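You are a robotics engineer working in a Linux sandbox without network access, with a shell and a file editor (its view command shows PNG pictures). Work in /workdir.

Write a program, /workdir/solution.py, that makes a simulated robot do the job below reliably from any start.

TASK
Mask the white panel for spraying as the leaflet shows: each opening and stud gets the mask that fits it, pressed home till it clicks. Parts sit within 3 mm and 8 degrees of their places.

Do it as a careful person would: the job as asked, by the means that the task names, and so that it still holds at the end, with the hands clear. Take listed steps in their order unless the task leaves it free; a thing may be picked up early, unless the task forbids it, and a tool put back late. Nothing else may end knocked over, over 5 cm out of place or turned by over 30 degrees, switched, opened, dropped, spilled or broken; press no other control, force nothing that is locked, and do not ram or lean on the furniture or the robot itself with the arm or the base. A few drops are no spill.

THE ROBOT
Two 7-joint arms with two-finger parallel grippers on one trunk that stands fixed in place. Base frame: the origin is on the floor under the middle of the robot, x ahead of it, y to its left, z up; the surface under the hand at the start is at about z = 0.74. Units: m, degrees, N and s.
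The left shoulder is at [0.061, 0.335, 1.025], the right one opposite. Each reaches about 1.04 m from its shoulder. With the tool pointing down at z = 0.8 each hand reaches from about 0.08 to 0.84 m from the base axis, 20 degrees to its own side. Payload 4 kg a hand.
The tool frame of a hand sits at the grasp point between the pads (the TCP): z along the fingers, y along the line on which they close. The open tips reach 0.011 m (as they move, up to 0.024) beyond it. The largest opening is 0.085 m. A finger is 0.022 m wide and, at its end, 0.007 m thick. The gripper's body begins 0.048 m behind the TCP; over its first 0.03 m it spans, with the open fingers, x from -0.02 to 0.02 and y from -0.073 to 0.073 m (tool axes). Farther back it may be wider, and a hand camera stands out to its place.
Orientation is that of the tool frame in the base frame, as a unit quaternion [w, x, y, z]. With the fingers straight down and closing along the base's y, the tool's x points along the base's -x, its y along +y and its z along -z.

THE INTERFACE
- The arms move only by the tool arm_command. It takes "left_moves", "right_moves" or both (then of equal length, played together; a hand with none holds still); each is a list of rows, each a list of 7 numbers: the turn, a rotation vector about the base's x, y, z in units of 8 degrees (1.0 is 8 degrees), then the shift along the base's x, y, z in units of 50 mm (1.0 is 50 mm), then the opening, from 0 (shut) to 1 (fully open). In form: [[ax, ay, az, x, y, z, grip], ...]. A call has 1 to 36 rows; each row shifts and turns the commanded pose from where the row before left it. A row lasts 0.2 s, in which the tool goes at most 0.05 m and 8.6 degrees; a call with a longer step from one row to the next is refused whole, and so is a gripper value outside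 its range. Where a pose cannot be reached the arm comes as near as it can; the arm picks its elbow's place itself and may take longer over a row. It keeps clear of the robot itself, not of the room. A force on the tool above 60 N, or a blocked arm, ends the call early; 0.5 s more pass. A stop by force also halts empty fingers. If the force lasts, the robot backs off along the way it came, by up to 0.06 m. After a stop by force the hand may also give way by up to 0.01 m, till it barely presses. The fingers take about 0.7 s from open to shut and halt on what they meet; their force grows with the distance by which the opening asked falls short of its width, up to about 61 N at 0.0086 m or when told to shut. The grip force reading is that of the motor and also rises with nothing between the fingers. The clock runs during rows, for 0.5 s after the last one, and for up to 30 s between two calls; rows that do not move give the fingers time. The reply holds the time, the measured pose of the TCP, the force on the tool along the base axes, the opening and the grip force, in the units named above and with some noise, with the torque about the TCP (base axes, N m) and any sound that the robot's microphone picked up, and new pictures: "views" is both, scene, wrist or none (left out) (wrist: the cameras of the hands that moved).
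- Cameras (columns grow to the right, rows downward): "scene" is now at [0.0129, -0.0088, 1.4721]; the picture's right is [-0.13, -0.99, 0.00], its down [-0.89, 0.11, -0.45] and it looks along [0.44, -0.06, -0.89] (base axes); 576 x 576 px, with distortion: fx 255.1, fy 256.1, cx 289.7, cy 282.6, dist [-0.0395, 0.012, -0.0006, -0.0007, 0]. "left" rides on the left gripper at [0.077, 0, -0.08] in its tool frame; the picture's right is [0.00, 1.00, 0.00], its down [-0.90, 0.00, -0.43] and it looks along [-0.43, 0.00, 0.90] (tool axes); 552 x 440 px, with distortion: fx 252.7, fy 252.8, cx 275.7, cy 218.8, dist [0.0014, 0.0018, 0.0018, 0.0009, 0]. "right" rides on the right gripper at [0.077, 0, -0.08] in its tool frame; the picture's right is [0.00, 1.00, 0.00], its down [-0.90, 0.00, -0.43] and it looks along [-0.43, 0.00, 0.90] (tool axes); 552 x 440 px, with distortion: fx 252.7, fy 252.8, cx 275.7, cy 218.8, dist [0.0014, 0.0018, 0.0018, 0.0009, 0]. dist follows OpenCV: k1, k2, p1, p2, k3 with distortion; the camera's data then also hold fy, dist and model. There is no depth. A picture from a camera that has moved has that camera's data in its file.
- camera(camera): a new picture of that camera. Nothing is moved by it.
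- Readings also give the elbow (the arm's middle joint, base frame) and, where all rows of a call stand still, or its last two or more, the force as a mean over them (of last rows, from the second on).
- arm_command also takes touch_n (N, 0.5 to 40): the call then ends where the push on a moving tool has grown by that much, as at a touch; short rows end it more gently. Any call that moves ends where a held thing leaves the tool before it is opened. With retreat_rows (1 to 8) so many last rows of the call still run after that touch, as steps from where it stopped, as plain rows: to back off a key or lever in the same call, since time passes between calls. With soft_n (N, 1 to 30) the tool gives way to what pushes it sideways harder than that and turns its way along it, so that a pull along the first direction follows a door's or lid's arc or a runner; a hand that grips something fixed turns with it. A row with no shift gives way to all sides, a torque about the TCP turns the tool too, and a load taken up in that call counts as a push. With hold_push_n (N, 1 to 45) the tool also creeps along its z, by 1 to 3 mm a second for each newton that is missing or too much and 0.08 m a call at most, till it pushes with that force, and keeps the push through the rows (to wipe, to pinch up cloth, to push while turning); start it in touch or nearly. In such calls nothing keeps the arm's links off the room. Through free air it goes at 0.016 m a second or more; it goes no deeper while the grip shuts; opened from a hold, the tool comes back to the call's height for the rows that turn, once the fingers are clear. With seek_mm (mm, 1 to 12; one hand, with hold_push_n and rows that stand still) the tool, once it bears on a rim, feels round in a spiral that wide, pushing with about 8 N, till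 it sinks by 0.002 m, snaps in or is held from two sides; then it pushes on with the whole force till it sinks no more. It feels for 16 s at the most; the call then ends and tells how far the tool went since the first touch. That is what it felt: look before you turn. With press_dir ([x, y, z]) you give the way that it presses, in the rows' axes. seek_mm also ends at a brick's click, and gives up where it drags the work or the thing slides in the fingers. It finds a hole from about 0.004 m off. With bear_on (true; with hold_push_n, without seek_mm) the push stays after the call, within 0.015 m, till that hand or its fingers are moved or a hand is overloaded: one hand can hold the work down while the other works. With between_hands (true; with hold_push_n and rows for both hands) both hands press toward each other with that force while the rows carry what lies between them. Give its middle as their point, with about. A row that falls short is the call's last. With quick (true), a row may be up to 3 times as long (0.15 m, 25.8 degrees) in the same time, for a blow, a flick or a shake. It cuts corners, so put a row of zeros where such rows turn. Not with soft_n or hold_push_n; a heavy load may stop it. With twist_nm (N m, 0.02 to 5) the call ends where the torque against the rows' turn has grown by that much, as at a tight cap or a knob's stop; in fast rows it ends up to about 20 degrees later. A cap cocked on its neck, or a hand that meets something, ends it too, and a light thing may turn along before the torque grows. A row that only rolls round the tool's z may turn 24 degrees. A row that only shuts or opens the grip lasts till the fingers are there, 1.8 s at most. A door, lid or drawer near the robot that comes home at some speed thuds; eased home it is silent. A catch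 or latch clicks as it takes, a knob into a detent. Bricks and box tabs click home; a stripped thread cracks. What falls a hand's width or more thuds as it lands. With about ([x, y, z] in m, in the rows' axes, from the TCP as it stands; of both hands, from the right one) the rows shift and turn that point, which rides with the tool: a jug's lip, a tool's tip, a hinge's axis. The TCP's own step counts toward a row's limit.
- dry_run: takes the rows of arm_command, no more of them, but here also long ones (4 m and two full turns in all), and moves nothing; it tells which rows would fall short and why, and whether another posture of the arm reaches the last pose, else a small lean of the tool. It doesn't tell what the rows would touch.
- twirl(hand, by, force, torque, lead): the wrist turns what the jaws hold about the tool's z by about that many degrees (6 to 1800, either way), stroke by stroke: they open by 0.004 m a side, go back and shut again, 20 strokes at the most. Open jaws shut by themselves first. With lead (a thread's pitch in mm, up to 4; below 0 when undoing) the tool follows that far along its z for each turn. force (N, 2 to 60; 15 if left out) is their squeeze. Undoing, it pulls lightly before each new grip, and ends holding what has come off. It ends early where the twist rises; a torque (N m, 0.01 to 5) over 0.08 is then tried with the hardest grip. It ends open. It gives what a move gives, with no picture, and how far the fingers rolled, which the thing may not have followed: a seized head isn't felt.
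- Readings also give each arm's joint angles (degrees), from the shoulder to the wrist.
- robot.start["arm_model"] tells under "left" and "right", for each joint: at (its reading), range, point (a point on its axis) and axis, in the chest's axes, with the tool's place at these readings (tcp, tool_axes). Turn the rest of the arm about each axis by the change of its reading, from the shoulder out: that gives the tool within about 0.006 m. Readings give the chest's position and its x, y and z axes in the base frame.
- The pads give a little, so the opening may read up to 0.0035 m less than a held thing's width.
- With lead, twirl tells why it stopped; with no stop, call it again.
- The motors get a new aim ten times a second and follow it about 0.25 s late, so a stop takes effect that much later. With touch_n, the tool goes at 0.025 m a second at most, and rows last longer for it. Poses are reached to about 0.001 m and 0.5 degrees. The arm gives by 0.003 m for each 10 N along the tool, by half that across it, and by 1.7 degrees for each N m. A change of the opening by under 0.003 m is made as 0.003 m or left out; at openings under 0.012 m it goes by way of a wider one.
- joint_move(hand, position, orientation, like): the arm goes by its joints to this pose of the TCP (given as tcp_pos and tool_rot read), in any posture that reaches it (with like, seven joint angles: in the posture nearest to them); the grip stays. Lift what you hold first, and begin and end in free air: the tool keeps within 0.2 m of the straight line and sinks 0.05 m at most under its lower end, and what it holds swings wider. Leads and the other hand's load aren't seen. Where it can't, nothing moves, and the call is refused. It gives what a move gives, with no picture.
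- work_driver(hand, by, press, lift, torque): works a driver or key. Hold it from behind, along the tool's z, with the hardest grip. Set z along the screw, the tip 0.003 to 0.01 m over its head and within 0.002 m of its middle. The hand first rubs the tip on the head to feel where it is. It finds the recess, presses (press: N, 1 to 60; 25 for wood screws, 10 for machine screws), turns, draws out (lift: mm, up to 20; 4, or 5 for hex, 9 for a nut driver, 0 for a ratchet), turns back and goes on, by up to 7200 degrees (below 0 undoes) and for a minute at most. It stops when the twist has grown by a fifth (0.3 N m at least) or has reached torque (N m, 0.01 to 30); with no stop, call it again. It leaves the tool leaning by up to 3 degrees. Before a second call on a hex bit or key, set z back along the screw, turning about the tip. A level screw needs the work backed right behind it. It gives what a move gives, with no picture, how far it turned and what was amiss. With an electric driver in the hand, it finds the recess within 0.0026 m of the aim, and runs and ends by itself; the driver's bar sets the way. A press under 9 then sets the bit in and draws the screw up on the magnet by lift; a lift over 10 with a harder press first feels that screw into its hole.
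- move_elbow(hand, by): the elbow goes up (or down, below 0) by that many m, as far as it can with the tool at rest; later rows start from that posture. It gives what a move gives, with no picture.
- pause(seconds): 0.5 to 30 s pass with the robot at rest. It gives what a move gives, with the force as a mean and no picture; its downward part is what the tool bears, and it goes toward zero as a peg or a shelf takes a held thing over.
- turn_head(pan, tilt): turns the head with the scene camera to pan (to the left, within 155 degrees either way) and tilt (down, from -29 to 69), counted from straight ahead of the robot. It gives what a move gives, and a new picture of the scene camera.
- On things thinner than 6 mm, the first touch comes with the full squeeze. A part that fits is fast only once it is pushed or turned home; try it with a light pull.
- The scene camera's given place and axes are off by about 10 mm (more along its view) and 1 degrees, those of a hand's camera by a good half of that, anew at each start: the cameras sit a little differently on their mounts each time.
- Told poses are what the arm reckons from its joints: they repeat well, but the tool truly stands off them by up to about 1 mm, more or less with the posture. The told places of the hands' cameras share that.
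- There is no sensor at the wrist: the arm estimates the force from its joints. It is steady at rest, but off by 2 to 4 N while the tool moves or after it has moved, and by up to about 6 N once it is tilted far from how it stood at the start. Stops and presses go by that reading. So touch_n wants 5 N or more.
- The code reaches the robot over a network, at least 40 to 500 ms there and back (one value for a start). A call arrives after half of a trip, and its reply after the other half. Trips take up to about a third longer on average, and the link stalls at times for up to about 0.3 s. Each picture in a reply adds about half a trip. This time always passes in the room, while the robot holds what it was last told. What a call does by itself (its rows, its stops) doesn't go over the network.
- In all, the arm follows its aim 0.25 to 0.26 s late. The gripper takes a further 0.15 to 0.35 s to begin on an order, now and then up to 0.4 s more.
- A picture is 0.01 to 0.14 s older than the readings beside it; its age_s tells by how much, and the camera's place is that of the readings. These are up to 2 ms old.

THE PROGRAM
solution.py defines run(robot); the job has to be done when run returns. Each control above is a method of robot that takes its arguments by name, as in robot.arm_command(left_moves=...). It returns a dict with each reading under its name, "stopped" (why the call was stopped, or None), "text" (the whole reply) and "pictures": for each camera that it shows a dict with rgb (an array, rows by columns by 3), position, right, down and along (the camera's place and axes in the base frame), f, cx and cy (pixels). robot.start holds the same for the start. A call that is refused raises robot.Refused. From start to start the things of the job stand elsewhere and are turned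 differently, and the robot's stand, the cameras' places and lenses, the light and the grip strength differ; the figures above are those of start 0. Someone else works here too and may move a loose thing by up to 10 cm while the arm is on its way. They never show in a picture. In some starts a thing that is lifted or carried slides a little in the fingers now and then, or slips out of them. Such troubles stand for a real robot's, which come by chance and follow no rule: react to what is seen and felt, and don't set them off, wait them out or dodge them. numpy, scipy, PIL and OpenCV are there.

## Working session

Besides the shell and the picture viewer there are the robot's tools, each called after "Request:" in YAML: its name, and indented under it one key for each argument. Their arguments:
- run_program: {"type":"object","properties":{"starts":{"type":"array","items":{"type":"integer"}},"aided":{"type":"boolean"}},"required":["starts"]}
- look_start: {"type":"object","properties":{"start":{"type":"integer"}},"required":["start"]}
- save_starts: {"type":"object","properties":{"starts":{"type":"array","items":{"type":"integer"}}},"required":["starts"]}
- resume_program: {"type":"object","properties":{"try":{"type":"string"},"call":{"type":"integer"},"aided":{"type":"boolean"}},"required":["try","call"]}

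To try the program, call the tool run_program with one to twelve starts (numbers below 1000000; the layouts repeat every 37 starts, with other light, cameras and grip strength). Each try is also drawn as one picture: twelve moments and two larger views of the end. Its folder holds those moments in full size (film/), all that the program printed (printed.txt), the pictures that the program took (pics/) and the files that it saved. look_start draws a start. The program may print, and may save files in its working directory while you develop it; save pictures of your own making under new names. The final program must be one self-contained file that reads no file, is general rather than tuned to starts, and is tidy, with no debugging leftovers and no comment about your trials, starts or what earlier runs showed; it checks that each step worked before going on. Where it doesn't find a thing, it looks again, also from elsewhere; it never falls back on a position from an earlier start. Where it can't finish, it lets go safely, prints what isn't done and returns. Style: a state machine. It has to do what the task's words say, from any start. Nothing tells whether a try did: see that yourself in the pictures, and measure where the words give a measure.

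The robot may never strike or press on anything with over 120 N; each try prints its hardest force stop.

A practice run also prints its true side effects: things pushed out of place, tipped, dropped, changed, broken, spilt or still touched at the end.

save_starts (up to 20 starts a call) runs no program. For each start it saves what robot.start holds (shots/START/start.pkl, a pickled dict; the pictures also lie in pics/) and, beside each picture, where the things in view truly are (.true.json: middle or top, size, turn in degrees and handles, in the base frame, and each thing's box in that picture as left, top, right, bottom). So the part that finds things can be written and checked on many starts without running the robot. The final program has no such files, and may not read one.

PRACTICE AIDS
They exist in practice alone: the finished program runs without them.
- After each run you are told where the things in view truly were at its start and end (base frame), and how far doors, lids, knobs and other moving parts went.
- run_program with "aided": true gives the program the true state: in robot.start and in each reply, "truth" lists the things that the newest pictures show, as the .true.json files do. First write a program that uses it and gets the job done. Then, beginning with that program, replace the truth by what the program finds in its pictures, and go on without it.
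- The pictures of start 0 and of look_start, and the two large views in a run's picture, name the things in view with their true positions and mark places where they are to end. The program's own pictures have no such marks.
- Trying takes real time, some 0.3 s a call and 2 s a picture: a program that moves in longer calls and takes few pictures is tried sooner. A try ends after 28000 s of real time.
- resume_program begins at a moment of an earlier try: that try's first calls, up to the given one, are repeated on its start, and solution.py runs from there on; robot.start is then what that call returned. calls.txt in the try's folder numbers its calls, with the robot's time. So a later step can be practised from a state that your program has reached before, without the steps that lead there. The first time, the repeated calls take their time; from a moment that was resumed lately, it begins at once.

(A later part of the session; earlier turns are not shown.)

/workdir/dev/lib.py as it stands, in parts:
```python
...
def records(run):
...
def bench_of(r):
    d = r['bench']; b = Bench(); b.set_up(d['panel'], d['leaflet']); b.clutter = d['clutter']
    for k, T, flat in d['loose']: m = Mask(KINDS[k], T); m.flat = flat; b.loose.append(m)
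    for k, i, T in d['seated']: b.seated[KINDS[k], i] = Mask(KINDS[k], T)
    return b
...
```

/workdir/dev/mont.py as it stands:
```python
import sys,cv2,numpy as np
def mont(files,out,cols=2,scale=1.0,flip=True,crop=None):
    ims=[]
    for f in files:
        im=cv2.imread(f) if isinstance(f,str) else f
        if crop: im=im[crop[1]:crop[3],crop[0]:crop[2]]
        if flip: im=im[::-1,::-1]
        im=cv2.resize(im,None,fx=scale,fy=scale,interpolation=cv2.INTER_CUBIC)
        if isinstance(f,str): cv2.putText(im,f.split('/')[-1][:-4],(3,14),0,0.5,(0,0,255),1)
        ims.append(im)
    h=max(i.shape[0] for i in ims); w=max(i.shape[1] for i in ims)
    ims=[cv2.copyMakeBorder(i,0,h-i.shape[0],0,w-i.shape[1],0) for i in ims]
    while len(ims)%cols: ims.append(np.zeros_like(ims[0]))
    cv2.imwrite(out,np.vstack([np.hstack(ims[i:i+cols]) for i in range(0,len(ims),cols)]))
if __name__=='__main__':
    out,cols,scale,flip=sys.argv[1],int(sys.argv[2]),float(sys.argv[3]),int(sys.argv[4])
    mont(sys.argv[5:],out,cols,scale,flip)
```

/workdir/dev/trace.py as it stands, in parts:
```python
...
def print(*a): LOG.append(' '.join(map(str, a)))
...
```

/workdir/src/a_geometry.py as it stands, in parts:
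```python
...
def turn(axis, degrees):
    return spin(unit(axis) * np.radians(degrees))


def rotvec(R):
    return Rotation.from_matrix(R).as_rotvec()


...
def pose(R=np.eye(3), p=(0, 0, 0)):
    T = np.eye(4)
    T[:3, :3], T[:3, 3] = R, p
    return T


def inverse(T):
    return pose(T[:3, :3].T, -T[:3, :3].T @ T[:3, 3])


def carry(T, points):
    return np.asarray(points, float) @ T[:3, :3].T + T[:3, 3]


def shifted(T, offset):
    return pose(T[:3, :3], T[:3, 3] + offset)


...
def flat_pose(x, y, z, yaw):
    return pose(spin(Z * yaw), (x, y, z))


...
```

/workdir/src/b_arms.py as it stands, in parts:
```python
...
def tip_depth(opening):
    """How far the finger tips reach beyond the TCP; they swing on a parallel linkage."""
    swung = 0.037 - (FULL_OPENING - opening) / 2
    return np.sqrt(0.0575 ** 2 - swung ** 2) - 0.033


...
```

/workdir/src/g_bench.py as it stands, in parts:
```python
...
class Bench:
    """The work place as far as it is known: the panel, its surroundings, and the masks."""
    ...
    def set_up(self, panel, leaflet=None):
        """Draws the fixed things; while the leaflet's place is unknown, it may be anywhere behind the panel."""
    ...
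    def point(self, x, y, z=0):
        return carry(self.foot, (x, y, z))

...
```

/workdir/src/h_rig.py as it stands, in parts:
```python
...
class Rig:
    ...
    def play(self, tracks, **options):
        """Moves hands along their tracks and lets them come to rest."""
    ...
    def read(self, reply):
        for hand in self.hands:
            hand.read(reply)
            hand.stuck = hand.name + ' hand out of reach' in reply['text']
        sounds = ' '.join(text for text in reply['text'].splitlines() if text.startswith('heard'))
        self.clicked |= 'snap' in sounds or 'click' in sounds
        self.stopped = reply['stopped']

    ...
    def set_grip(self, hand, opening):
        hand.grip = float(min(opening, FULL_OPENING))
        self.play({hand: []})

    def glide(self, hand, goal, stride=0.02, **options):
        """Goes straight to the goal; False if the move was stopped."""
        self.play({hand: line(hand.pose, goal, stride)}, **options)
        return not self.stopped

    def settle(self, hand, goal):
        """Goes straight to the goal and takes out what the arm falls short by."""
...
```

```bash
cd /workdir; ls runs | tail -12; ls runs/040_start23 runs/040_start23/pics; cat runs/040_start23/printed.txt; cat solution.py | tail -50; cat dev/pockfit.py; cat dev/lib.py
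```

```text
036_start79
037_start20
037_start21
037_start22
037_start23
037_start24
037_start25
038_start23
038_start60
039_start23
039_start60
040_start23
runs/040_start23:
calls.txt
film
film.png
pics
printed.txt
solution.py

runs/040_start23/pics:
032_left.json
032_left.png
033_left.json
033_left.png
034_left.json
034_left.png
035_left.json
035_left.png
037_left.json
037_left.png
038_left.json
038_left.png
039_left.json
039_left.png
040_left.json
040_left.png
042_left.json
042_left.png
043_left.json
043_left.png
044_left.json
044_left.png
045_left.json
045_left.png
046_left.json
046_left.png
048_left.json
048_left.png
049_left.json
049_left.png
050_left.json
050_left.png
051_left.json
051_left.png
start [[0.6744, 0.2182, 0.7769], [-0.3, -1.2, 3.4], 0.0345, 0.4] [([0.675, 0.216, 0.75], 92, [0.741, 0.759])]
30 [[0.6743, 0.2179, 0.7772], [0.5, -3.0, 2.8], 0.0303, 1.2] [([0.675, 0.216, 0.75], 92, [0.741, 0.759])]
26.5 [[0.6744, 0.2198, 0.7775], [-0.3, -3.7, 3.0], 0.0264, 0.1] [([0.676, 0.216, 0.75], 92, [0.741, 0.759])]
23 [[0.6744, 0.2197, 0.7779], [1.3, -2.0, 4.3], 0.0237, 0.4] [([0.675, 0.215, 0.75], 93, [0.74, 0.759])]
19.5 [[0.6746, 0.2188, 0.7788], [-0.7, -1.0, 4.8], 0.0195, 0.6] [([0.675, 0.216, 0.75], 93, [0.74, 0.759])]
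16 [[0.6748, 0.2185, 0.7791], [-0.9, -1.4, 4.7], 0.0159, 2.4] [([0.675, 0.217, 0.75], 93, [0.74, 0.76])]
34 [[0.6743, 0.2185, 0.7793], [0.2, -0.8, -1.6], 0.0336, 0.0] [([0.675, 0.218, 0.75], 92, [0.741, 0.76])]
down [[0.6745, 0.2184, 0.7772], [-2.4, -0.8, 3.5], 0.0336, 0.1] [([0.675, 0.218, 0.75], 93, [0.74, 0.759])]
down [[0.6746, 0.218, 0.7771], [-3.6, -0.5, 5.3], 0.0339, 0.3] [([0.675, 0.218, 0.75], 93, [0.74, 0.759])]
down [[0.6747, 0.2181, 0.777], [-4.4, -1.0, 6.9], 0.0339, 0.5] [([0.675, 0.218, 0.75], 92, [0.741, 0.759])]
down [[0.6747, 0.2179, 0.777], [-3.4, -0.2, 7.8], 0.0339, 0.6] [([0.675, 0.218, 0.75], 92, [0.741, 0.759])]
down [[0.675, 0.2176, 0.7769], [-3.7, -1.2, 9.0], 0.0339, 1.0] [([0.675, 0.217, 0.75], 92, [0.741, 0.759])]
down [[0.6751, 0.2172, 0.7768], [-4.3, -0.9, 10.4], 0.0339, 1.3] [([0.676, 0.217, 0.75], 92, [0.741, 0.759])]
30 [[0.6751, 0.2173, 0.7774], [-4.2, -1.2, 10.2], 0.0303, 0.6] [([0.676, 0.216, 0.75], 92, [0.741, 0.759])]
26.5 [[0.6756, 0.2182, 0.7776], [-3.7, -0.7, 10.7], 0.0264, 0.9] [([0.676, 0.215, 0.75], 92, [0.741, 0.759])]
23 [[0.6765, 0.2179, 0.7779], [-3.1, -0.1, 10.2], 0.0237, 0.2] [([0.677, 0.213, 0.75], 93, [0.741, 0.759])]
19.5 [[0.6769, 0.2176, 0.7784], [0.2, -1.6, 10.4], 0.0207, 6.5] [([0.677, 0.214, 0.75], 94, [0.74, 0.76])]
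up [[0.6742, 0.2188, 0.7892], [0.5, -1.1, -2.2], 0.0195, 0.2] [([0.674, 0.215, 0.75], 92, [0.739, 0.761])]
import numpy as np
def run(robot):
    keys = ('left_tcp_pos', 'left_contact_force', 'left_opening', 'left_grasp_force')
    def show(r, tag):
        t = r.get('truth') or []
        t = t['things'] if isinstance(t, dict) else t
        print(tag, [r[k] for k in keys], [(o['centre'], o['tilt'], o['foot_top_z']) for o in t if 'small' in o['name'] and abs(o['centre'][0] - 0.675) < 0.02])
    show(robot.start, 'start')
    for mm in (30, 26.5, 23, 19.5, 16, 34):
        g = mm / 85
        r = robot.arm_command(left_moves=[[0] * 6 + [g]] * 2, views='wrist'); show(r, mm)
    for i in range(6):
        r = robot.arm_command(left_moves=[[0, 0, 0, 0, 0, -0.02, g]] + [[0] * 6 + [g]] * 2, views='wrist'); show(r, 'down')
    for mm in (30, 26.5, 23, 19.5):
        g = mm / 85
        r = robot.arm_command(left_moves=[[0] * 6 + [g]] * 2, views='wrist'); show(r, mm)
    r = robot.arm_command(left_moves=[[0, 0, 0, 0, 0, 0.1, g]] * 5 + [[0] * 6 + [g]] * 2, views='wrist'); show(r, 'up')
import sys; sys.path.insert(0,'/workdir/dev')
from lib import *
from multiprocessing import Pool
NAME = {'window mask': 0, 'slot mask': 1, 'large masking plug': 2, 'medium masking plug': 3, 'masking cap': 4, 'small masking plug': 5}
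def one(run):
    out=[]; R=records(run)
    allt=[o for r in R for o in r['truth']]
    ref=next(r for r in R if r['bench'] and r['state']=='pick')
    for r in R:
        b=bench_of(r if r['state']=='pick' else ref); c=b.point(0.045,0.225,0.01)
        def err(m):
            ts=[o for o in r['truth']+allt if NAME.get(o['name'])==KINDS.index(m.kind) and norm(m.middle-o['centre'])<0.012]
            return '%s %s s%.2f flat%d err %s %.0f'%(m.kind.colour,(carry(inverse(b.foot),m.middle)/MM).round(),m.score,m.flat,((m.middle-ts[0]['centre'])/MM).round(1),angle(m.axis,Z)-ts[0]['tilt']) if ts else '%s no truth'%m.kind.colour
        if r['state'] in ('locate','survey'):
            b.loose=[]; b.seated={}
            for kind in KINDS:
                for pts in b.patches(r['views'],kind):
                    if norm(pts.mean(0)-c)<0.04: b.explain(r['views'],kind,pts)
            for m in b.loose: out.append('%s %d %s %s'%(run,r['call'],r['state'],err(m)))
        elif r['state']=='pick':
            m=Mask(KINDS[r['mask'][0]],r['mask'][1])
            if norm(m.middle-c)<0.04:
                own=min(b.loose,key=lambda o:norm(o.middle-m.middle))
                S=b.sightings(r['views'][:1],m.kind,m.middle,m.kind.radius+12*MM,own); t=0.1 if r['mask'][2] else 3
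                s=S and align(m.kind,m.pose,S,b.floor,spread(np.eye(3),4*MM,(t,t,15)))
                out.append('%s %d close %s'%(run,r['call'],err(s) if s else 'NONE'))
    return out
if __name__=='__main__':
    for o in Pool(6).map(one,sys.argv[1:]): print('\n'.join(o))
"""offline helpers: executes the src files into this namespace and loads surveys"""
import sys, os, pickle, glob, time, json
sys.path.insert(0, '/workdir/dev')
for f in sorted(glob.glob('/workdir/src/*.py')):
    exec(compile(open(f).read(), f, 'exec'))
from mont import mont
np.set_printoptions(precision=4, suppress=True, linewidth=170)
START = pickle.load(open('/workdir/shots/0/start.pkl', 'rb'))
def mkview(d, hand):
    T = d['told']
    v = View(dict(rgb=d['rgb'], right=T[:3, 0], down=T[:3, 1], along=T[:3, 2], position=T[:3, 3], f=d['focal'][0], fy=d['focal'][1], cx=d['centre'][0], cy=d['centre'][1], dist=d['dist']), hand, [])
    v.tool = d['tool']; v.grippers = d.get('grippers') or [(d['tool'], hand_boxes(d['opening']))]
    return v
SURV = {int(p.split('start')[1].split('/')[0]): p for p in sorted(glob.glob('/workdir/runs/00[89]_start*/survey.pkl'))}
def load(s, fresh=False):
    d = pickle.load(open(SURV[s], 'rb'))
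    hands = {n: Hand(n, START) for n in ('left', 'right')}
    views = [mkview(v, hands[v['hand']]) for v in d['views']]
    c = f'/tmp/cal{s}.pkl'
    for i in range(0, 10): views[i].grippers = views[i].grippers[:1] + views[i ^ 1].grippers[:1]
    if os.path.exists(c) and not fresh:
        panel, hands['left'].mount_error, hands['right'].mount_error = pickle.load(open(c, 'rb'))
    else:
        score, panel = max((spot_panel(v) for v in views[:2]), key=lambda s: s[0])
        panel, used = calibrate(views, panel, list(hands.values()))
        pickle.dump((panel, hands['left'].mount_error, hands['right'].mount_error), open(c, 'wb'))
    for i in range(0, 10): views[i].grippers = views[i].grippers[:1] + views[i ^ 1].grippers[:1]
    balance([v for i, v in enumerate(views) if i not in (4, 5, 6, 7)], panel)
    src = d['truth'] or [json.load(open(f)) for f in glob.glob(f'/workdir/shots/{s}/pics/*.true.json')]
    for v in views:
        register(v, panel, BENCH_MARKS, 2 * ARM_SLACK, (3, 1.5)); v.doubt = 0.8 * MM
    return views, panel, hands, src
def things(src):
    out = []
    for t in src:
        if t is None: continue
        for o in (t['things'] if isinstance(t, dict) else t):
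            if 'centre' in o and not any(q['name'] == o['name'] and norm(np.subtract(q['centre'], o['centre'])) < 0.004 for q in out): out.append(o)
    return out
def load_log(path):
    hands = {n: Hand(n, START) for n in ('left', 'right')}
    views = []
    for t, r in pickle.load(open(path, 'rb')):
        for h, p in r['pictures'].items():
            if h == 'scene': continue
            if h + '_tcp_pos' in r: hands[h].read(r)
            views.append(View(p, hands[h], hands.values())); views[-1].tag = t
    return views, hands
def load4():
    views, hands = load_log('/workdir/runs/004_start2/log.pkl'); x = np.load('/workdir/dev/x4.npy')
    hands['right'].mount_error, hands['left'].mount_error = nudge(x[:6]), nudge(x[6:12])
    balance(views[:24], flat_pose(*x[12:16]))
    return views, flat_pose(*x[12:16]), hands
def wire(im, v, T, box, s=1, col=(0, 0, 255), off=(0, 0)):
    c = np.array(list(itertools.product(*np.array(box).reshape(2, 3).T)))
    for i in range(8):
        for j in range(i):
            if bin(i ^ j).count('1') == 1:
                P = carry(T, np.linspace(c[i], c[j], 8))
                if ((P - v.eye) @ v.camera[:3, 2]).min() < 0.02: continue
                uv = (v.project(P) - off + 0.5) * s - 0.5
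                cv2.polylines(im, [np.round(uv * 8).astype(np.int32)], False, col, 1, cv2.LINE_AA, 3)
def zoom(v, centre, half, s):
    u = np.round(v.project(centre) - half).astype(int)
    im = cv2.warpAffine(v.rgb[..., ::-1].copy(), np.array([[s, 0, (0.5 - u[0]) * s - 0.5], [0, s, (0.5 - u[1]) * s - 0.5]], float), (int(2 * half * s),) * 2, flags=cv2.INTER_CUBIC)
    return im, u

def overlay(m, S, size=280, pad=0.006):
    ims = []
    for s in S:
        half = max(8, int(s.scale * (m.kind.radius + pad))); z = size / half / 2
        im, u = zoom(s.view, m.middle, half, z)
        for p in m.kind.pieces:
            uv = (s.view.project(carry(m.pose, p)) - u + 0.5) * z - 0.5
            cv2.polylines(im, [cv2.convexHull(np.round(uv * 8).astype(np.int32))], True, (255, 255, 255), 1, cv2.LINE_AA, 3)
        pts, _ = crossings(s.share, grown(s.known, -1))
        for q in ((pts + s.corner - u + 0.5) * z - 0.5): cv2.circle(im, tuple(np.round(q).astype(int)), 1, (255, 255, 0), -1)
        for q in ((np.argwhere(~s.known)[:, ::-1] + s.corner - u + 0.5) * z - 0.5)[::2]: cv2.circle(im, tuple(np.round(q).astype(int)), 0, (0, 0, 255), -1)
        ims.append(im)
    return ims
class FakeRobot:
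    start = START
def scene(s):
    views, panel, hands, t = load(s)
    c = f'/tmp/scene{s}.pkl'; b = Bench(); b.set_up(panel)
    if os.path.exists(c):
        lf, ms, cl = pickle.load(open(c, 'rb')); b.set_up(panel, lf); b.clutter = cl
        for k, T, sc, ho in ms: m = Mask(KINDS[k], T, sc); m.hollow = ho; b.loose.append(m)
    else:
        lf = b.find_leaflet(views); b.set_up(panel, lf); b.find_masks(views)
        pickle.dump((lf, [(KINDS.index(m.kind), m.pose, m.score, m.hollow) for m in b.loose], b.clutter), open(c, 'wb'))
    return Rig(FakeRobot, b), views
def records(run):
    out = []
    for r in pickle.load(open(sorted(glob.glob(f'/workdir/runs/{run}*/records.pkl'), key=len)[0], 'rb')):
        vs = []
        for d in r['views']:
            h = Hand(d['hand'], START); h.mount_error, h.white, h.pose = d['mount'], d['white'], d['tool']
            v = mkview(d, h); v.local, v.doubt = d['local'], d['doubt']; vs.append(v)
        r['views'] = vs; out.append(r)
    return out
def bench_of(r):
    d = r['bench']; b = Bench(); b.set_up(d['panel'], d['leaflet']); b.clutter = d['clutter']
    for k, T, flat in d['loose']: m = Mask(KINDS[k], T); m.flat = flat; b.loose.append(m)
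    for k, i, T in d['seated']: b.seated[KINDS[k], i] = Mask(KINDS[k], T)
    return b
def big(v, centre, half_m=0.03, size=560, gamma=0.7):
    half = int(half_m * v.focal[0] / ((centre - v.eye) @ v.camera[:3, 2])); z = size / half / 2
    im, u = zoom(v, centre, half, z)
    return np.clip((im / 255.) ** gamma * 255, 0, 255).astype(np.uint8), u, z
def draw(im, u, z, v, m, col=(255, 255, 255)):
    for p in m.kind.pieces:
        uv = (v.project(carry(m.pose, p)) - u + 0.5) * z - 0.5
        cv2.polylines(im, [cv2.convexHull(np.round(uv * 8).astype(np.int32))], True, col, 1, cv2.LINE_AA, 3)
_scene = scene
RECS = {7: '012_start7', 9: '012_start9', 11: '012_start11', 12: '012_start12', 13: '012_start13', 17: '012_start17'}
def scene(s):
    if s in SURV: return _scene(s)
    R = records(RECS[s]); hands = {n: Hand(n, START) for n in ('left', 'right')}
    views = [v for r in R for v in r['views']]
    for v in views:
        h = hands[v.hand.name]; h.mount_error, h.white = v.hand.mount_error, v.hand.white; v.hand = h
    c = f'/tmp/scene{s}.pkl'; b = Bench()
    if os.path.exists(c):
        panel, lf, ms, cl = pickle.load(open(c, 'rb')); b.set_up(panel, lf); b.clutter = cl
        for k, T, sc, ho in ms: m = Mask(KINDS[k], T, sc); m.hollow = ho; b.loose.append(m)
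    else:
        own = R[0]['views']; keep = [v.local for v in views]
        for v in own: v.local = np.eye(4)
        panel, _ = calibrate(own, max((spot_panel(v) for v in own[:2]), key=lambda s: s[0])[1], list(hands.values())); b.set_up(panel)
        for v in views: b.register(v); v.doubt = 0.8 * MM
        lf = b.find_leaflet(views); b.set_up(panel, lf); b.find_masks(views)
        pickle.dump((panel, lf, [(KINDS.index(m.kind), m.pose, m.score, m.hollow) for m in b.loose], b.clutter), open(c, 'wb'))
    return Rig(FakeRobot, b), views
```

```bash
cd /workdir; cat dev/mont.py; python3 - <<'E'
import cv2, numpy as np, glob
fs=sorted(glob.glob('runs/040_start23/pics/*.png'))
im=cv2.imread(fs[0]); cv2.imwrite('/tmp/a.png', cv2.resize(im,None,fx=2,fy=2,interpolation=cv2.INTER_CUBIC))
T=[]
for f in fs:
    im=cv2.imread(f)[250:390,190:370]; im=cv2.resize(im,None,fx=2,fy=2,interpolation=cv2.INTER_CUBIC); cv2.putText(im,f[-12:-9],(2,14),0,0.5,(0,0,255)); T.append(im)
T+= [np.zeros_like(T[0])]*(-len(T)%4)
cv2.imwrite('/tmp/b.png', np.vstack([np.hstack(T[i:i+4]) for i in range(0,len(T),4)]))
E
```

```text
import sys,cv2,numpy as np
def mont(files,out,cols=2,scale=1.0,flip=True,crop=None):
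    ims=[]
    for f in files:
        im=cv2.imread(f) if isinstance(f,str) else f
        if crop: im=im[crop[1]:crop[3],crop[0]:crop[2]]
        if flip: im=im[::-1,::-1]
        im=cv2.resize(im,None,fx=scale,fy=scale,interpolation=cv2.INTER_CUBIC)
        if isinstance(f,str): cv2.putText(im,f.split('/')[-1][:-4],(3,14),0,0.5,(0,0,255),1)
        ims.append(im)
    h=max(i.shape[0] for i in ims); w=max(i.shape[1] for i in ims)
    ims=[cv2.copyMakeBorder(i,0,h-i.shape[0],0,w-i.shape[1],0) for i in ims]
    while len(ims)%cols: ims.append(np.zeros_like(ims[0]))
    cv2.imwrite(out,np.vstack([np.hstack(ims[i:i+cols]) for i in range(0,len(ims),cols)]))
if __name__=='__main__':
    out,cols,scale,flip=sys.argv[1],int(sys.argv[2]),float(sys.argv[3]),int(sys.argv[4])
    mont(sys.argv[5:],out,cols,scale,flip)
```

View /tmp/a.png

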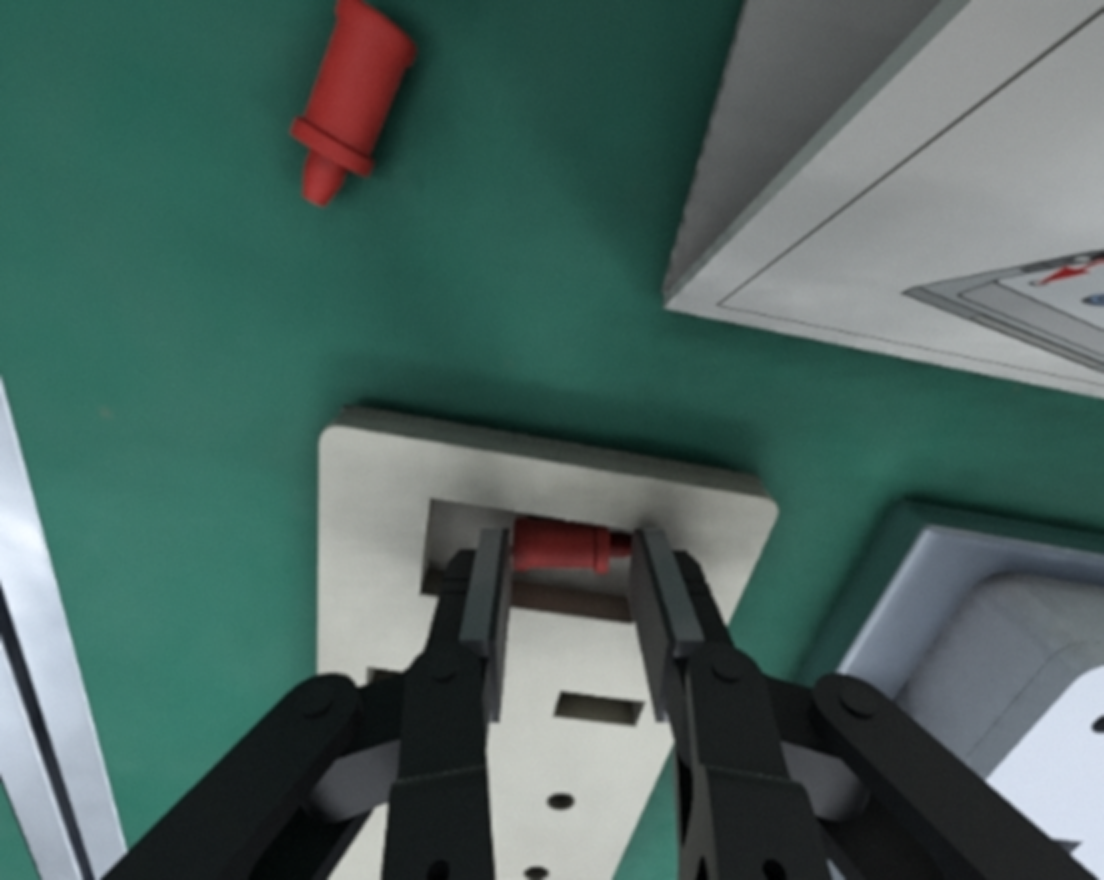

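View /tmp/b.png

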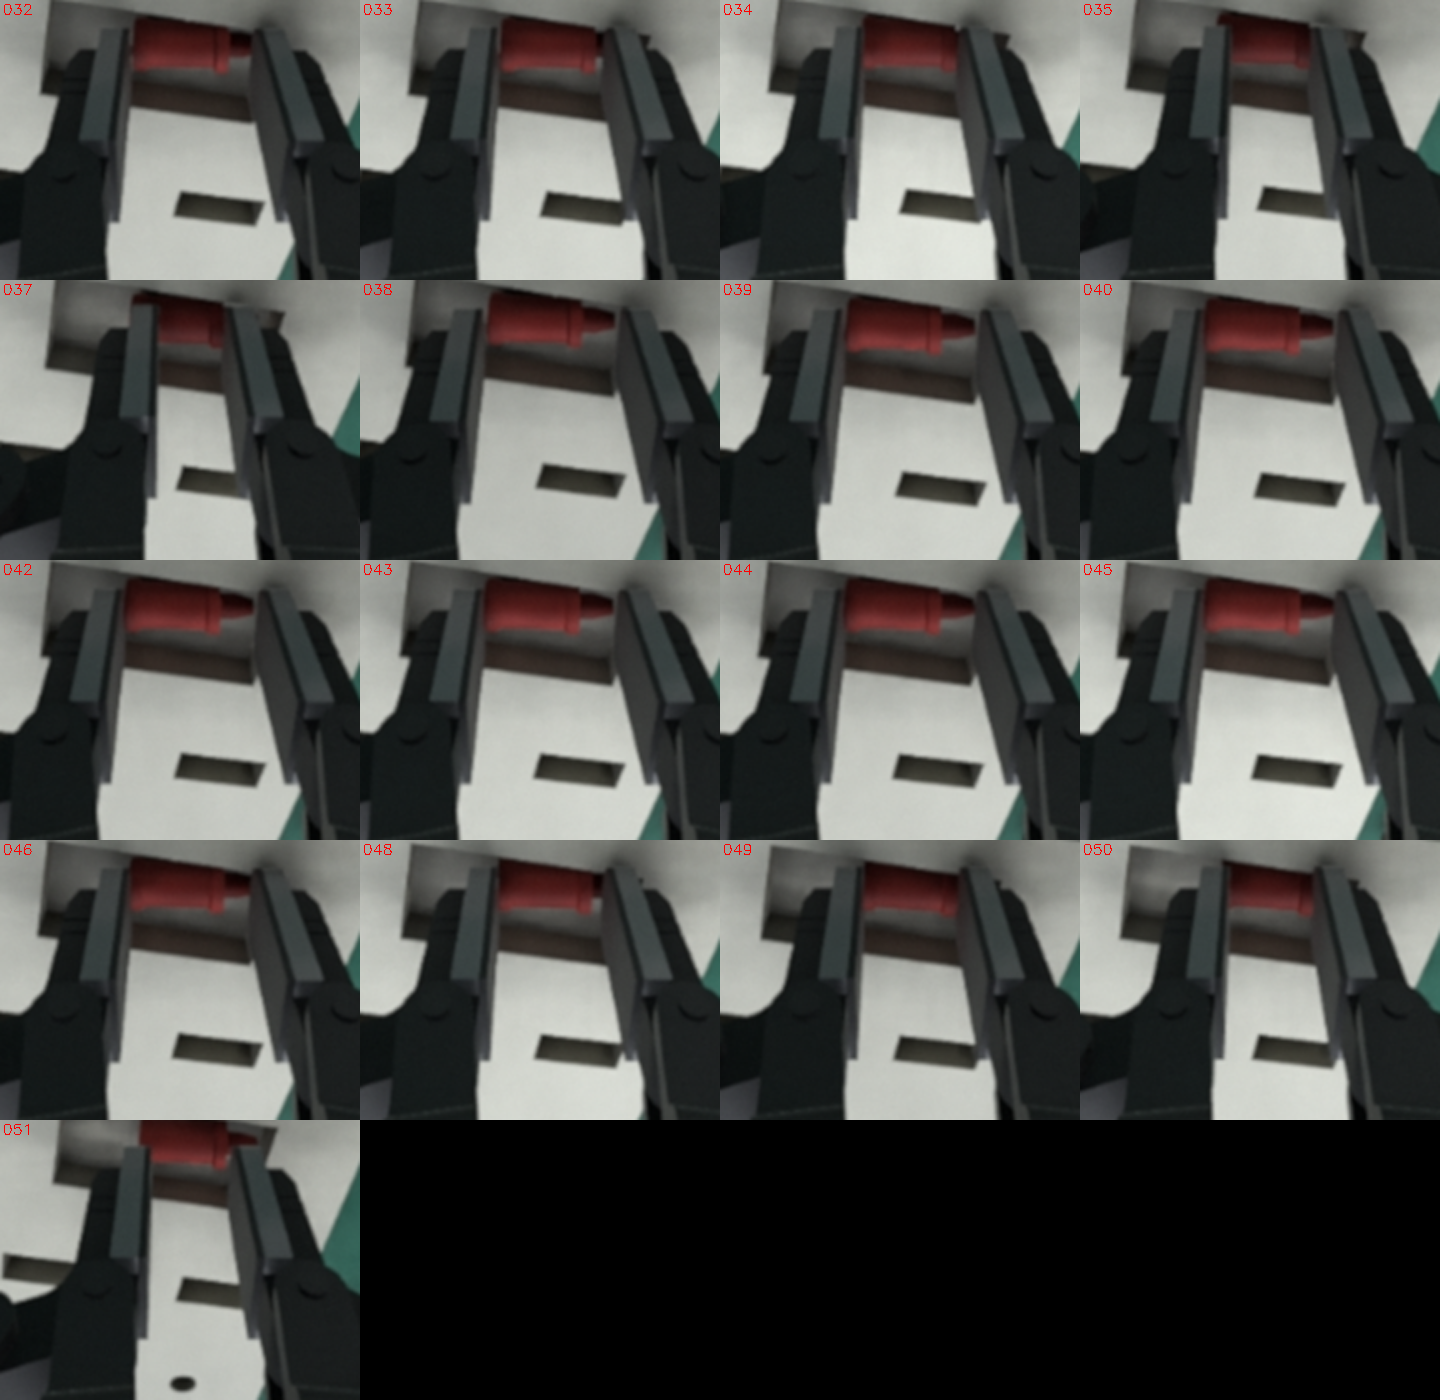

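```bash
cd /workdir; python3 - <<'E'
import sys; sys.path.insert(0,'dev')
from lib import *
R=records('039_start23'); r=[r for r in R if r['state']=='pick'][0]; b=bench_of(r)
print(b.point(0.045,0.225,0.014), rotvec(b.foot[:3,:3])*57.3, r['views'][0].tool, tip_depth(0), tip_depth(0.033), tip_depth(0.04))
v=r['views'][0]; print(v.told @ v.hand.mount_error @ inverse(v.camera))
E
cat > solution.py <<'E'
import numpy as np
def run(robot):
    keys = ('left_tcp_pos', 'left_contact_force', 'left_opening', 'left_grasp_force')
    st = {'r': robot.start}
    def show(r, tag):
        st['r'] = r
        t = r.get('truth') or []
        t = t['things'] if isinstance(t, dict) else t
        print(tag, [r[k] for k in keys], r['stopped'], [(o['centre'], o['tilt'], o.get('turn')) for o in t if 'small' in o['name'] and abs(o['centre'][0] - 0.675) < 0.03 and abs(o['centre'][1] - 0.225) < 0.04])
    def go(d, g, n=1, tag='', **k):
        show(robot.arm_command(left_moves=[[0, 0, 0] + [x / 50 / n for x in d] + [g / 85]] * n + [[0] * 6 + [g / 85]] * 2, views='wrist', **k), tag)
    show(robot.start, 'start')
    go((0, 0, 15), 34, 2, 'up')
    go((0, 2, 0), 0, 1, 'shut')
    go((0, 0, 0), 0, 3, 'shut')
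    go((0, 0, -6), 0, 3, 'near')
    go((0, 0, 0), 0, 5, 'push', hold_push_n=6)
    go((-5, 12, 0), 0, 8, 'drag', hold_push_n=6)
    go((0, 0, 20), 0, 3, 'up')
    go((0, 0, 0), 40, 3, 'open')
E
```

```text
[0.6697 0.2249 0.753 ] [ 0.      0.     -0.0154] [[ 0.9796  0.2009  0.0002  0.6742]
 [ 0.2009 -0.9796 -0.002   0.2195]
 [-0.0002  0.002  -1.      0.8438]
 [ 0.      0.      0.      1.    ]] 0.02423635208501674 0.02343801910060274 0.022641710972974224
[[ 1.      0.0002 -0.0038  0.003 ]
 [-0.0002  1.      0.0018 -0.0029]
 [ 0.0038 -0.0018  1.     -0.0023]
 [ 0.      0.      0.      1.    ]]
```

Request:
resume_program:
  try: "039_start23"
  call: 25
  aided: true

```text
start 23: the program ran to its end; ended at 55 s after 8 calls; force stops 0; side effects: none; picture: runs/041_start23/film.png
truly, at the start (base frame, m): window mask middle [0.474, 0.317, 0.755], turned 97.0 degrees; slot mask middle [0.45, 0.233, 0.748], turned 117.0 degrees; slot mask middle [0.464, 0.164, 0.748], turned -161.0 degrees; large masking plug middle [0.531, -0.04, 0.757], turned 176.0 degrees; medium masking plug middle [0.713, -0.278, 0.749], turned 18.0 degrees; medium masking plug middle [0.467, -0.31, 0.749], turned 152.0 degrees; masking cap middle [0.515, -0.341, 0.746], turned 139.0 degrees; masking cap middle [0.679, -0.332, 0.746], turned 13.0 degrees; masking cap middle [0.475, -0.167, 0.746], turned 77.0 degrees; small masking plug middle [0.76, 0.278, 0.747], turned -19.0 degrees; small masking plug middle [0.712, -0.084, 0.747], turned 95.0 degrees; small masking plug middle [0.675, 0.216, 0.75], turned 180.0 degrees; small masking plug middle [0.591, 0.144, 0.747], turned 164.0 degrees; sample cover middle [0.535, 0.46, 0.755], turned 0.0 degrees; brown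 mailer right inner wall middle [0.415, 0.543, 0.741], turned to 0.0 degrees (shut 90.0, open 0.0); brown mailer right wall top middle [0.415, 0.575, 0.741], turned to 0.0 degrees (shut 90.0, open 0.0)
truly, at the end (base frame, m): window mask middle [0.474, 0.317, 0.755], turned 97.0 degrees; slot mask middle [0.45, 0.233, 0.748], turned 117.0 degrees; slot mask middle [0.464, 0.164, 0.748], turned -161.0 degrees; large masking plug middle [0.531, -0.04, 0.757], turned 176.0 degrees; medium masking plug middle [0.713, -0.278, 0.749], turned 18.0 degrees; medium masking plug middle [0.467, -0.31, 0.749], turned 152.0 degrees; masking cap middle [0.515, -0.341, 0.746], turned 139.0 degrees; masking cap middle [0.679, -0.332, 0.746], turned 13.0 degrees; masking cap middle [0.475, -0.167, 0.746], turned 77.0 degrees; small masking plug middle [0.76, 0.278, 0.747], turned -19.0 degrees; small masking plug middle [0.675, 0.216, 0.75], turned 180.0 degrees; small masking plug middle [0.591, 0.144, 0.747], turned 164.0 degrees; retaining ring middle [0.54, -0.41, 0.748], turned 90.0 degrees; air cap middle [0.54, -0.49, 0.758], turned -90.0 degrees; sample cover middle [0.535, 0.46, 0.755], turned 0.0 degrees; leaflet middle [0.834, 0.0, 0.873], turned -90.0 degrees
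truly, parts that move: brown mailer right inner wall turns from 90 (shut) to 0 (open) degrees: 0 at the start, 0 to 0 on the way, 0 at the end; brown mailer right wall top turns from 90 (shut) to 0 (open) degrees: 0 at the start, 0 to 0 on the way, 0 at the end
start [[0.6744, 0.2182, 0.7769], [-0.3, -1.2, 3.4], 0.0345, 0.4] None [([0.675, 0.216, 0.75], 92, None)]
up [[0.6747, 0.2183, 0.7911], [-0.2, -1.5, -2.0], 0.0345, 0.2] None [([0.675, 0.216, 0.75], 92, None)]
shut [[0.6749, 0.2204, 0.7911], [0.2, -3.7, -1.9], 0.0, 38.2] None [([0.675, 0.216, 0.75], 92, None)]
shut [[0.6749, 0.2204, 0.7909], [0.2, -3.6, -1.9], 0.0, 38.3] None [([0.675, 0.216, 0.75], 92, None)]
near [[0.674, 0.2204, 0.7849], [0.4, -2.1, 0.2], 0.0, 38.5] None [([0.675, 0.216, 0.75], 92, None)]
push [[0.6747, 0.22, 0.7796], [-0.6, -0.5, 5.4], 0.0, 38.1] None [([0.675, 0.215, 0.75], 92, None)]
drag [[0.6711, 0.2286, 0.7792], [0.4, -6.9, 5.5], 0.0, 38.5] None [([0.675, 0.216, 0.75], 94, None)]
up [[0.6699, 0.2318, 0.7947], [0.0, -2.3, -2.4], 0.0, 38.5] None [([0.675, 0.216, 0.75], 92, None)]
open [[0.6699, 0.2318, 0.7946], [0.1, -2.3, -2.4], 0.0399, 0.0] None [([0.675, 0.216, 0.75], 92, None)]
```

```bash
cd /workdir; cat > dev/exp.py <<'E'

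# ===== DEV experiment
np.set_printoptions(precision=1, suppress=True)
def run(robot):
    class R:
        start = robot.start; Refused = robot.Refused; last = robot.start
        def arm_command(self, **k):
            self.last = robot.arm_command(views='wrist' if self.pic else 'none', **k); return self.last
        pic = False
    r = R(); b = Bench(); b.set_up(flat_pose(0.6247, -0.0017, PANEL_TOP, 0)); rig = Rig(r, b); h = rig.hands[0]
    def show(tag):
        r.pic = True; rig.play({h: []}); r.pic = False
        t = r.last.get('truth') or []; t = t['things'] if isinstance(t, dict) else t
        print(tag, carry(inverse(b.foot), h.pose[:3, 3]) / MM, r.last['left_contact_force'], 'o %.1f f %.1f' % (h.opening / MM, h.squeeze), rig.stopped, [(o['centre'], o['tilt']) for o in t if 'small' in o['name'] and abs(o['centre'][0] - 0.675) < 0.03 and abs(o['centre'][1] - 0.225) < 0.04])
    rig.glide(h, shifted(h.pose, 25 * MM * Z))
    opening = 0.036
    rig.set_grip(h, opening)
    Rt = turn(X, -ROLL) @ turn(Z, 180) @ FINGERS_DOWN
    along = turn(X, -ROLL) @ Y
    tip1 = b.point(0.047, 0.198, 0.0145)
    T = pose(Rt, tip1 + along * opening / 2 - Rt[:, 2] * tip_depth(opening))
    rig.settle(h, shifted(T, 20 * MM * Z)); show('above')
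    rig.glide(h, shifted(T, -4 * MM * Z), 5 * MM, touch_n=6); show('down')
    for o in (30, 26, 22.5, 19):
        rig.set_grip(h, o * MM); show(o)
        if h.squeeze > 8: break
    rig.glide(h, shifted(h.pose, 25 * MM * Z), 8 * MM); show('up')
ROLL = 14
E
cat src/*.py dev/exp.py > solution.py
```

```text
(no output)
```

Request:
resume_program:
  try: "039_start23"
  call: 25
  aided: true

```text
start 23: the program ran to its end; ended at 63 s after 16 calls; force stops 0; side effects: mk screw is still touched; picture: runs/042_start23/film.png
truly, at the start (base frame, m): window mask middle [0.474, 0.317, 0.755], turned 97.0 degrees; slot mask middle [0.45, 0.233, 0.748], turned 117.0 degrees; slot mask middle [0.464, 0.164, 0.748], turned -161.0 degrees; large masking plug middle [0.531, -0.04, 0.757], turned 176.0 degrees; medium masking plug middle [0.713, -0.278, 0.749], turned 18.0 degrees; medium masking plug middle [0.467, -0.31, 0.749], turned 152.0 degrees; masking cap middle [0.515, -0.341, 0.746], turned 139.0 degrees; masking cap middle [0.679, -0.332, 0.746], turned 13.0 degrees; masking cap middle [0.475, -0.167, 0.746], turned 77.0 degrees; small masking plug middle [0.76, 0.278, 0.747], turned -19.0 degrees; small masking plug middle [0.712, -0.084, 0.747], turned 95.0 degrees; small masking plug middle [0.675, 0.216, 0.75], turned 180.0 degrees; small masking plug middle [0.591, 0.144, 0.747], turned 164.0 degrees; sample cover middle [0.535, 0.46, 0.755], turned 0.0 degrees; brown mailer right inner wall middle [0.415, 0.543, 0.741], turned to 0.0 degrees (shut 90.0, open 0.0); brown mailer right wall top middle [0.415, 0.575, 0.741], turned to 0.0 degrees (shut 90.0, open 0.0)
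truly, at the end (base frame, m): window mask middle [0.474, 0.317, 0.755], turned 97.0 degrees; slot mask middle [0.45, 0.233, 0.748], turned 117.0 degrees; slot mask middle [0.464, 0.164, 0.748], turned -161.0 degrees; large masking plug middle [0.531, -0.04, 0.757], turned 176.0 degrees; medium masking plug middle [0.713, -0.278, 0.749], turned 18.0 degrees; medium masking plug middle [0.467, -0.31, 0.749], turned 152.0 degrees; masking cap middle [0.515, -0.341, 0.746], turned 139.0 degrees; masking cap middle [0.679, -0.332, 0.746], turned 13.0 degrees; masking cap middle [0.475, -0.167, 0.746], turned 77.0 degrees; small masking plug middle [0.76, 0.278, 0.747], turned -19.0 degrees; small masking plug middle [0.674, 0.209, 0.773], turned -174.0 degrees; small masking plug middle [0.591, 0.144, 0.747], turned 164.0 degrees; retaining ring middle [0.54, -0.41, 0.748], turned 90.0 degrees; air cap middle [0.54, -0.49, 0.758], turned -90.0 degrees; leaflet middle [0.834, 0.0, 0.873], turned -90.0 degrees; sample cover middle [0.535, 0.46, 0.755], turned 0.0 degrees
truly, parts that move: brown mailer right inner wall turns from 90 (shut) to 0 (open) degrees: 0 at the start, 0 to 0 on the way, 0 at the end; brown mailer right wall top turns from 90 (shut) to 0 (open) degrees: 0 at the start, 0 to 0 on the way, 0 at the end
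above [ 46.6 221.1  52.5] [0.2, -0.8, -0.5] o 37.2 f 0.0 None [([0.675, 0.216, 0.75], 92)]
down [ 47.4 221.1  30.9] [0.2, -0.6, 1.9] o 37.2 f 0.4 None [([0.675, 0.215, 0.75], 92)]
30 [ 47.8 222.2  31.7] [1.2, 0.1, 1.5] o 30.3 f 0.1 None [([0.675, 0.213, 0.75], 92)]
26 [ 48.5 223.8  32.5] [0.4, 1.8, 2.1] o 25.5 f 2.0 None [([0.675, 0.212, 0.75], 89)]
22.5 [ 48.7 223.6  32.7] [0.4, 0.9, 2.5] o 25.2 f 13.7 None [([0.675, 0.212, 0.75], 88)]
up [ 47.7 220.9  56. ] [0.9, -1.4, -0.8] o 24.9 f 10.9 None [([0.674, 0.209, 0.773], 89)]
```

```bash
cd /workdir; tail -3 runs/042_start23/calls.txt; python3 - <<'E'
s=open('dev/exp.py').read()
head=s[:s.index("    rig.glide(h, shifted(h.pose, 25 * MM * Z))")]
open('dev/exp_head.py','w').write(head)
open('dev/exp.py','w').write('''
    T = pose(turn(Z, 180) @ FINGERS_DOWN, b.point(0.046, 0.2395, 0.014 + 0.0238 + 0.02))
    rig.settle(h, T); show('above')
    rig.glide(h, shifted(T, -19 * MM * Z), 5 * MM, touch_n=6); show('down')
    rig.set_grip(h, 0.034); show('open')
    rig.glide(h, shifted(h.pose, 25 * MM * Z), 8 * MM); show('up')
''')
E
cat src/*.py dev/exp_head.py dev/exp.py > solution.py
```

```text
39 58.2 s arm_command
40 60.8 s arm_command
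41 62.6 s arm_command
```

Request:
resume_program:
  try: "042_start23"
  call: 41
  aided: true

```text
start 23: the program ran to its end; ended at 75 s after 10 calls; force stops 0; side effects: none; picture: runs/043_start23/film.png
truly, at the start (base frame, m): window mask middle [0.474, 0.317, 0.755], turned 97.0 degrees; slot mask middle [0.45, 0.233, 0.748], turned 117.0 degrees; slot mask middle [0.464, 0.164, 0.748], turned -161.0 degrees; large masking plug middle [0.531, -0.04, 0.757], turned 176.0 degrees; medium masking plug middle [0.713, -0.278, 0.749], turned 18.0 degrees; medium masking plug middle [0.467, -0.31, 0.749], turned 152.0 degrees; masking cap middle [0.515, -0.341, 0.746], turned 139.0 degrees; masking cap middle [0.679, -0.332, 0.746], turned 13.0 degrees; masking cap middle [0.475, -0.167, 0.746], turned 77.0 degrees; small masking plug middle [0.76, 0.278, 0.747], turned -19.0 degrees; small masking plug middle [0.712, -0.084, 0.747], turned 95.0 degrees; small masking plug middle [0.675, 0.216, 0.75], turned 180.0 degrees; small masking plug middle [0.591, 0.144, 0.747], turned 164.0 degrees; sample cover middle [0.535, 0.46, 0.755], turned 0.0 degrees; brown mailer right inner wall middle [0.415, 0.543, 0.741], turned to 0.0 degrees (shut 90.0, open 0.0); brown mailer right wall top middle [0.415, 0.575, 0.741], turned to 0.0 degrees (shut 90.0, open 0.0)
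truly, at the end (base frame, m): window mask middle [0.474, 0.317, 0.755], turned 97.0 degrees; slot mask middle [0.45, 0.233, 0.748], turned 117.0 degrees; slot mask middle [0.464, 0.164, 0.748], turned -161.0 degrees; large masking plug middle [0.531, -0.04, 0.757], turned 176.0 degrees; medium masking plug middle [0.713, -0.278, 0.749], turned 18.0 degrees; medium masking plug middle [0.467, -0.31, 0.749], turned 152.0 degrees; masking cap middle [0.515, -0.341, 0.746], turned 139.0 degrees; masking cap middle [0.679, -0.332, 0.746], turned 13.0 degrees; masking cap middle [0.475, -0.167, 0.746], turned 77.0 degrees; small masking plug middle [0.76, 0.278, 0.747], turned -19.0 degrees; small masking plug middle [0.673, 0.234, 0.75], turned 168.0 degrees; small masking plug middle [0.591, 0.144, 0.747], turned 164.0 degrees; retaining ring middle [0.54, -0.41, 0.748], turned 90.0 degrees; sample cover middle [0.535, 0.46, 0.755], turned 0.0 degrees; air cap middle [0.54, -0.49, 0.758], turned -90.0 degrees; leaflet middle [0.834, 0.0, 0.873], turned -90.0 degrees
truly, parts that move: brown mailer right inner wall turns from 90 (shut) to 0 (open) degrees: 0 at the start, 0 to 0 on the way, 0 at the end; brown mailer right wall top turns from 90 (shut) to 0 (open) degrees: 0 at the start, 0 to 0 on the way, 0 at the end
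above [ 45.9 239.3  58.2] [0.1, -1.5, -0.8] o 24.3 f 10.7 None [([0.672, 0.234, 0.773], 75)]
down [ 46.6 238.9  38.9] [-0.7, -1.3, 0.4] o 24.3 f 10.2 None [([0.673, 0.233, 0.754], 75)]
open [ 46.6 238.9  38.8] [-0.8, -1.2, 0.6] o 33.9 f 0.0 None [([0.673, 0.234, 0.75], 92)]
up [ 45.8 238.7  63.4] [0.8, -1.9, -2.2] o 33.9 f 0.1 None [([0.673, 0.234, 0.75], 92)]
```

```bash
cd /workdir; tail -1 runs/043_start23/calls.txt; cat > dev/exp.py <<'E'
    opening = 0.033
    rig.set_grip(h, opening)
    Rt = turn(X, -ROLL) @ turn(Z, 180) @ FINGERS_DOWN
    along = turn(X, -ROLL) @ Y
    tip1 = b.point(0.047, 0.256, 0.0145)
    T = pose(Rt, tip1 - along * opening / 2 - Rt[:, 2] * tip_depth(opening))
    rig.settle(h, shifted(T, 20 * MM * Z)); show('above')
    rig.glide(h, shifted(T, -4 * MM * Z), 5 * MM, touch_n=6); show('down')
    for o in (30, 26, 22.5, 19):
        rig.set_grip(h, o * MM); show(o)
        if h.squeeze > 8: break
    rig.glide(h, shifted(h.pose, 25 * MM * Z), 8 * MM); show('up')
ROLL = -14
E
cat src/*.py dev/exp_head.py dev/exp.py > solution.py
```

```text
51 75.3 s arm_command
```

Request:
resume_program:
  try: "043_start23"
  call: 51
  aided: true

```text
start 23: the program ran to its end; ended at 94 s after 15 calls; force stops 0; side effects: mk screw is still touched; picture: runs/044_start23/film.png
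truly, at the start (base frame, m): window mask middle [0.474, 0.317, 0.755], turned 97.0 degrees; slot mask middle [0.45, 0.233, 0.748], turned 117.0 degrees; slot mask middle [0.464, 0.164, 0.748], turned -161.0 degrees; large masking plug middle [0.531, -0.04, 0.757], turned 176.0 degrees; medium masking plug middle [0.713, -0.278, 0.749], turned 18.0 degrees; medium masking plug middle [0.467, -0.31, 0.749], turned 152.0 degrees; masking cap middle [0.515, -0.341, 0.746], turned 139.0 degrees; masking cap middle [0.679, -0.332, 0.746], turned 13.0 degrees; masking cap middle [0.475, -0.167, 0.746], turned 77.0 degrees; small masking plug middle [0.76, 0.278, 0.747], turned -19.0 degrees; small masking plug middle [0.712, -0.084, 0.747], turned 95.0 degrees; small masking plug middle [0.675, 0.216, 0.75], turned 180.0 degrees; small masking plug middle [0.591, 0.144, 0.747], turned 164.0 degrees; sample cover middle [0.535, 0.46, 0.755], turned 0.0 degrees; brown mailer right inner wall middle [0.415, 0.543, 0.741], turned to 0.0 degrees (shut 90.0, open 0.0); brown mailer right wall top middle [0.415, 0.575, 0.741], turned to 0.0 degrees (shut 90.0, open 0.0)
truly, at the end (base frame, m): window mask middle [0.474, 0.317, 0.755], turned 97.0 degrees; slot mask middle [0.45, 0.233, 0.748], turned 117.0 degrees; slot mask middle [0.464, 0.164, 0.748], turned -161.0 degrees; large masking plug middle [0.531, -0.04, 0.757], turned 176.0 degrees; medium masking plug middle [0.713, -0.278, 0.749], turned 18.0 degrees; medium masking plug middle [0.467, -0.31, 0.749], turned 152.0 degrees; masking cap middle [0.515, -0.341, 0.746], turned 139.0 degrees; masking cap middle [0.679, -0.332, 0.746], turned 13.0 degrees; masking cap middle [0.475, -0.167, 0.746], turned 77.0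 degrees; small masking plug middle [0.76, 0.278, 0.747], turned -19.0 degrees; small masking plug middle [0.675, 0.234, 0.776], turned -115.0 degrees; small masking plug middle [0.591, 0.144, 0.747], turned 164.0 degrees; retaining ring middle [0.54, -0.41, 0.748], turned 90.0 degrees; air cap middle [0.54, -0.49, 0.758], turned -90.0 degrees; sample cover middle [0.535, 0.46, 0.755], turned 0.0 degrees; leaflet middle [0.834, 0.0, 0.873], turned -90.0 degrees
truly, parts that move: brown mailer right inner wall turns from 90 (shut) to 0 (open) degrees: 0 at the start, 0 to 0 on the way, 0 at the end; brown mailer right wall top turns from 90 (shut) to 0 (open) degrees: 0 at the start, 0 to 0 on the way, 0 at the end
above [ 46.9 233.5  53.3] [0.0, 0.3, -1.3] o 33.9 f 0.0 None [([0.673, 0.234, 0.75], 92)]
down [ 46.5 234.3  34.8] [0.4, -1.5, 0.7] o 33.9 f 0.1 None [([0.674, 0.236, 0.752], 69)]
30 [ 46.7 234.4  34.9] [-0.4, -1.8, -0.7] o 30.0 f 0.2 None [([0.675, 0.235, 0.753], 62)]
26 [ 47.2 234.2  36.8] [-0.5, -1.8, 2.1] o 26.1 f 0.9 None [([0.675, 0.234, 0.753], 61)]
22.5 [ 46.9 233.9  36.8] [-0.1, -1.9, 2.1] o 25.5 f 12.9 None [([0.675, 0.234, 0.753], 60)]
up [ 46.9 234.3  60. ] [-1.0, -1.2, -1.4] o 25.5 f 12.7 None [([0.675, 0.234, 0.776], 60)]
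```

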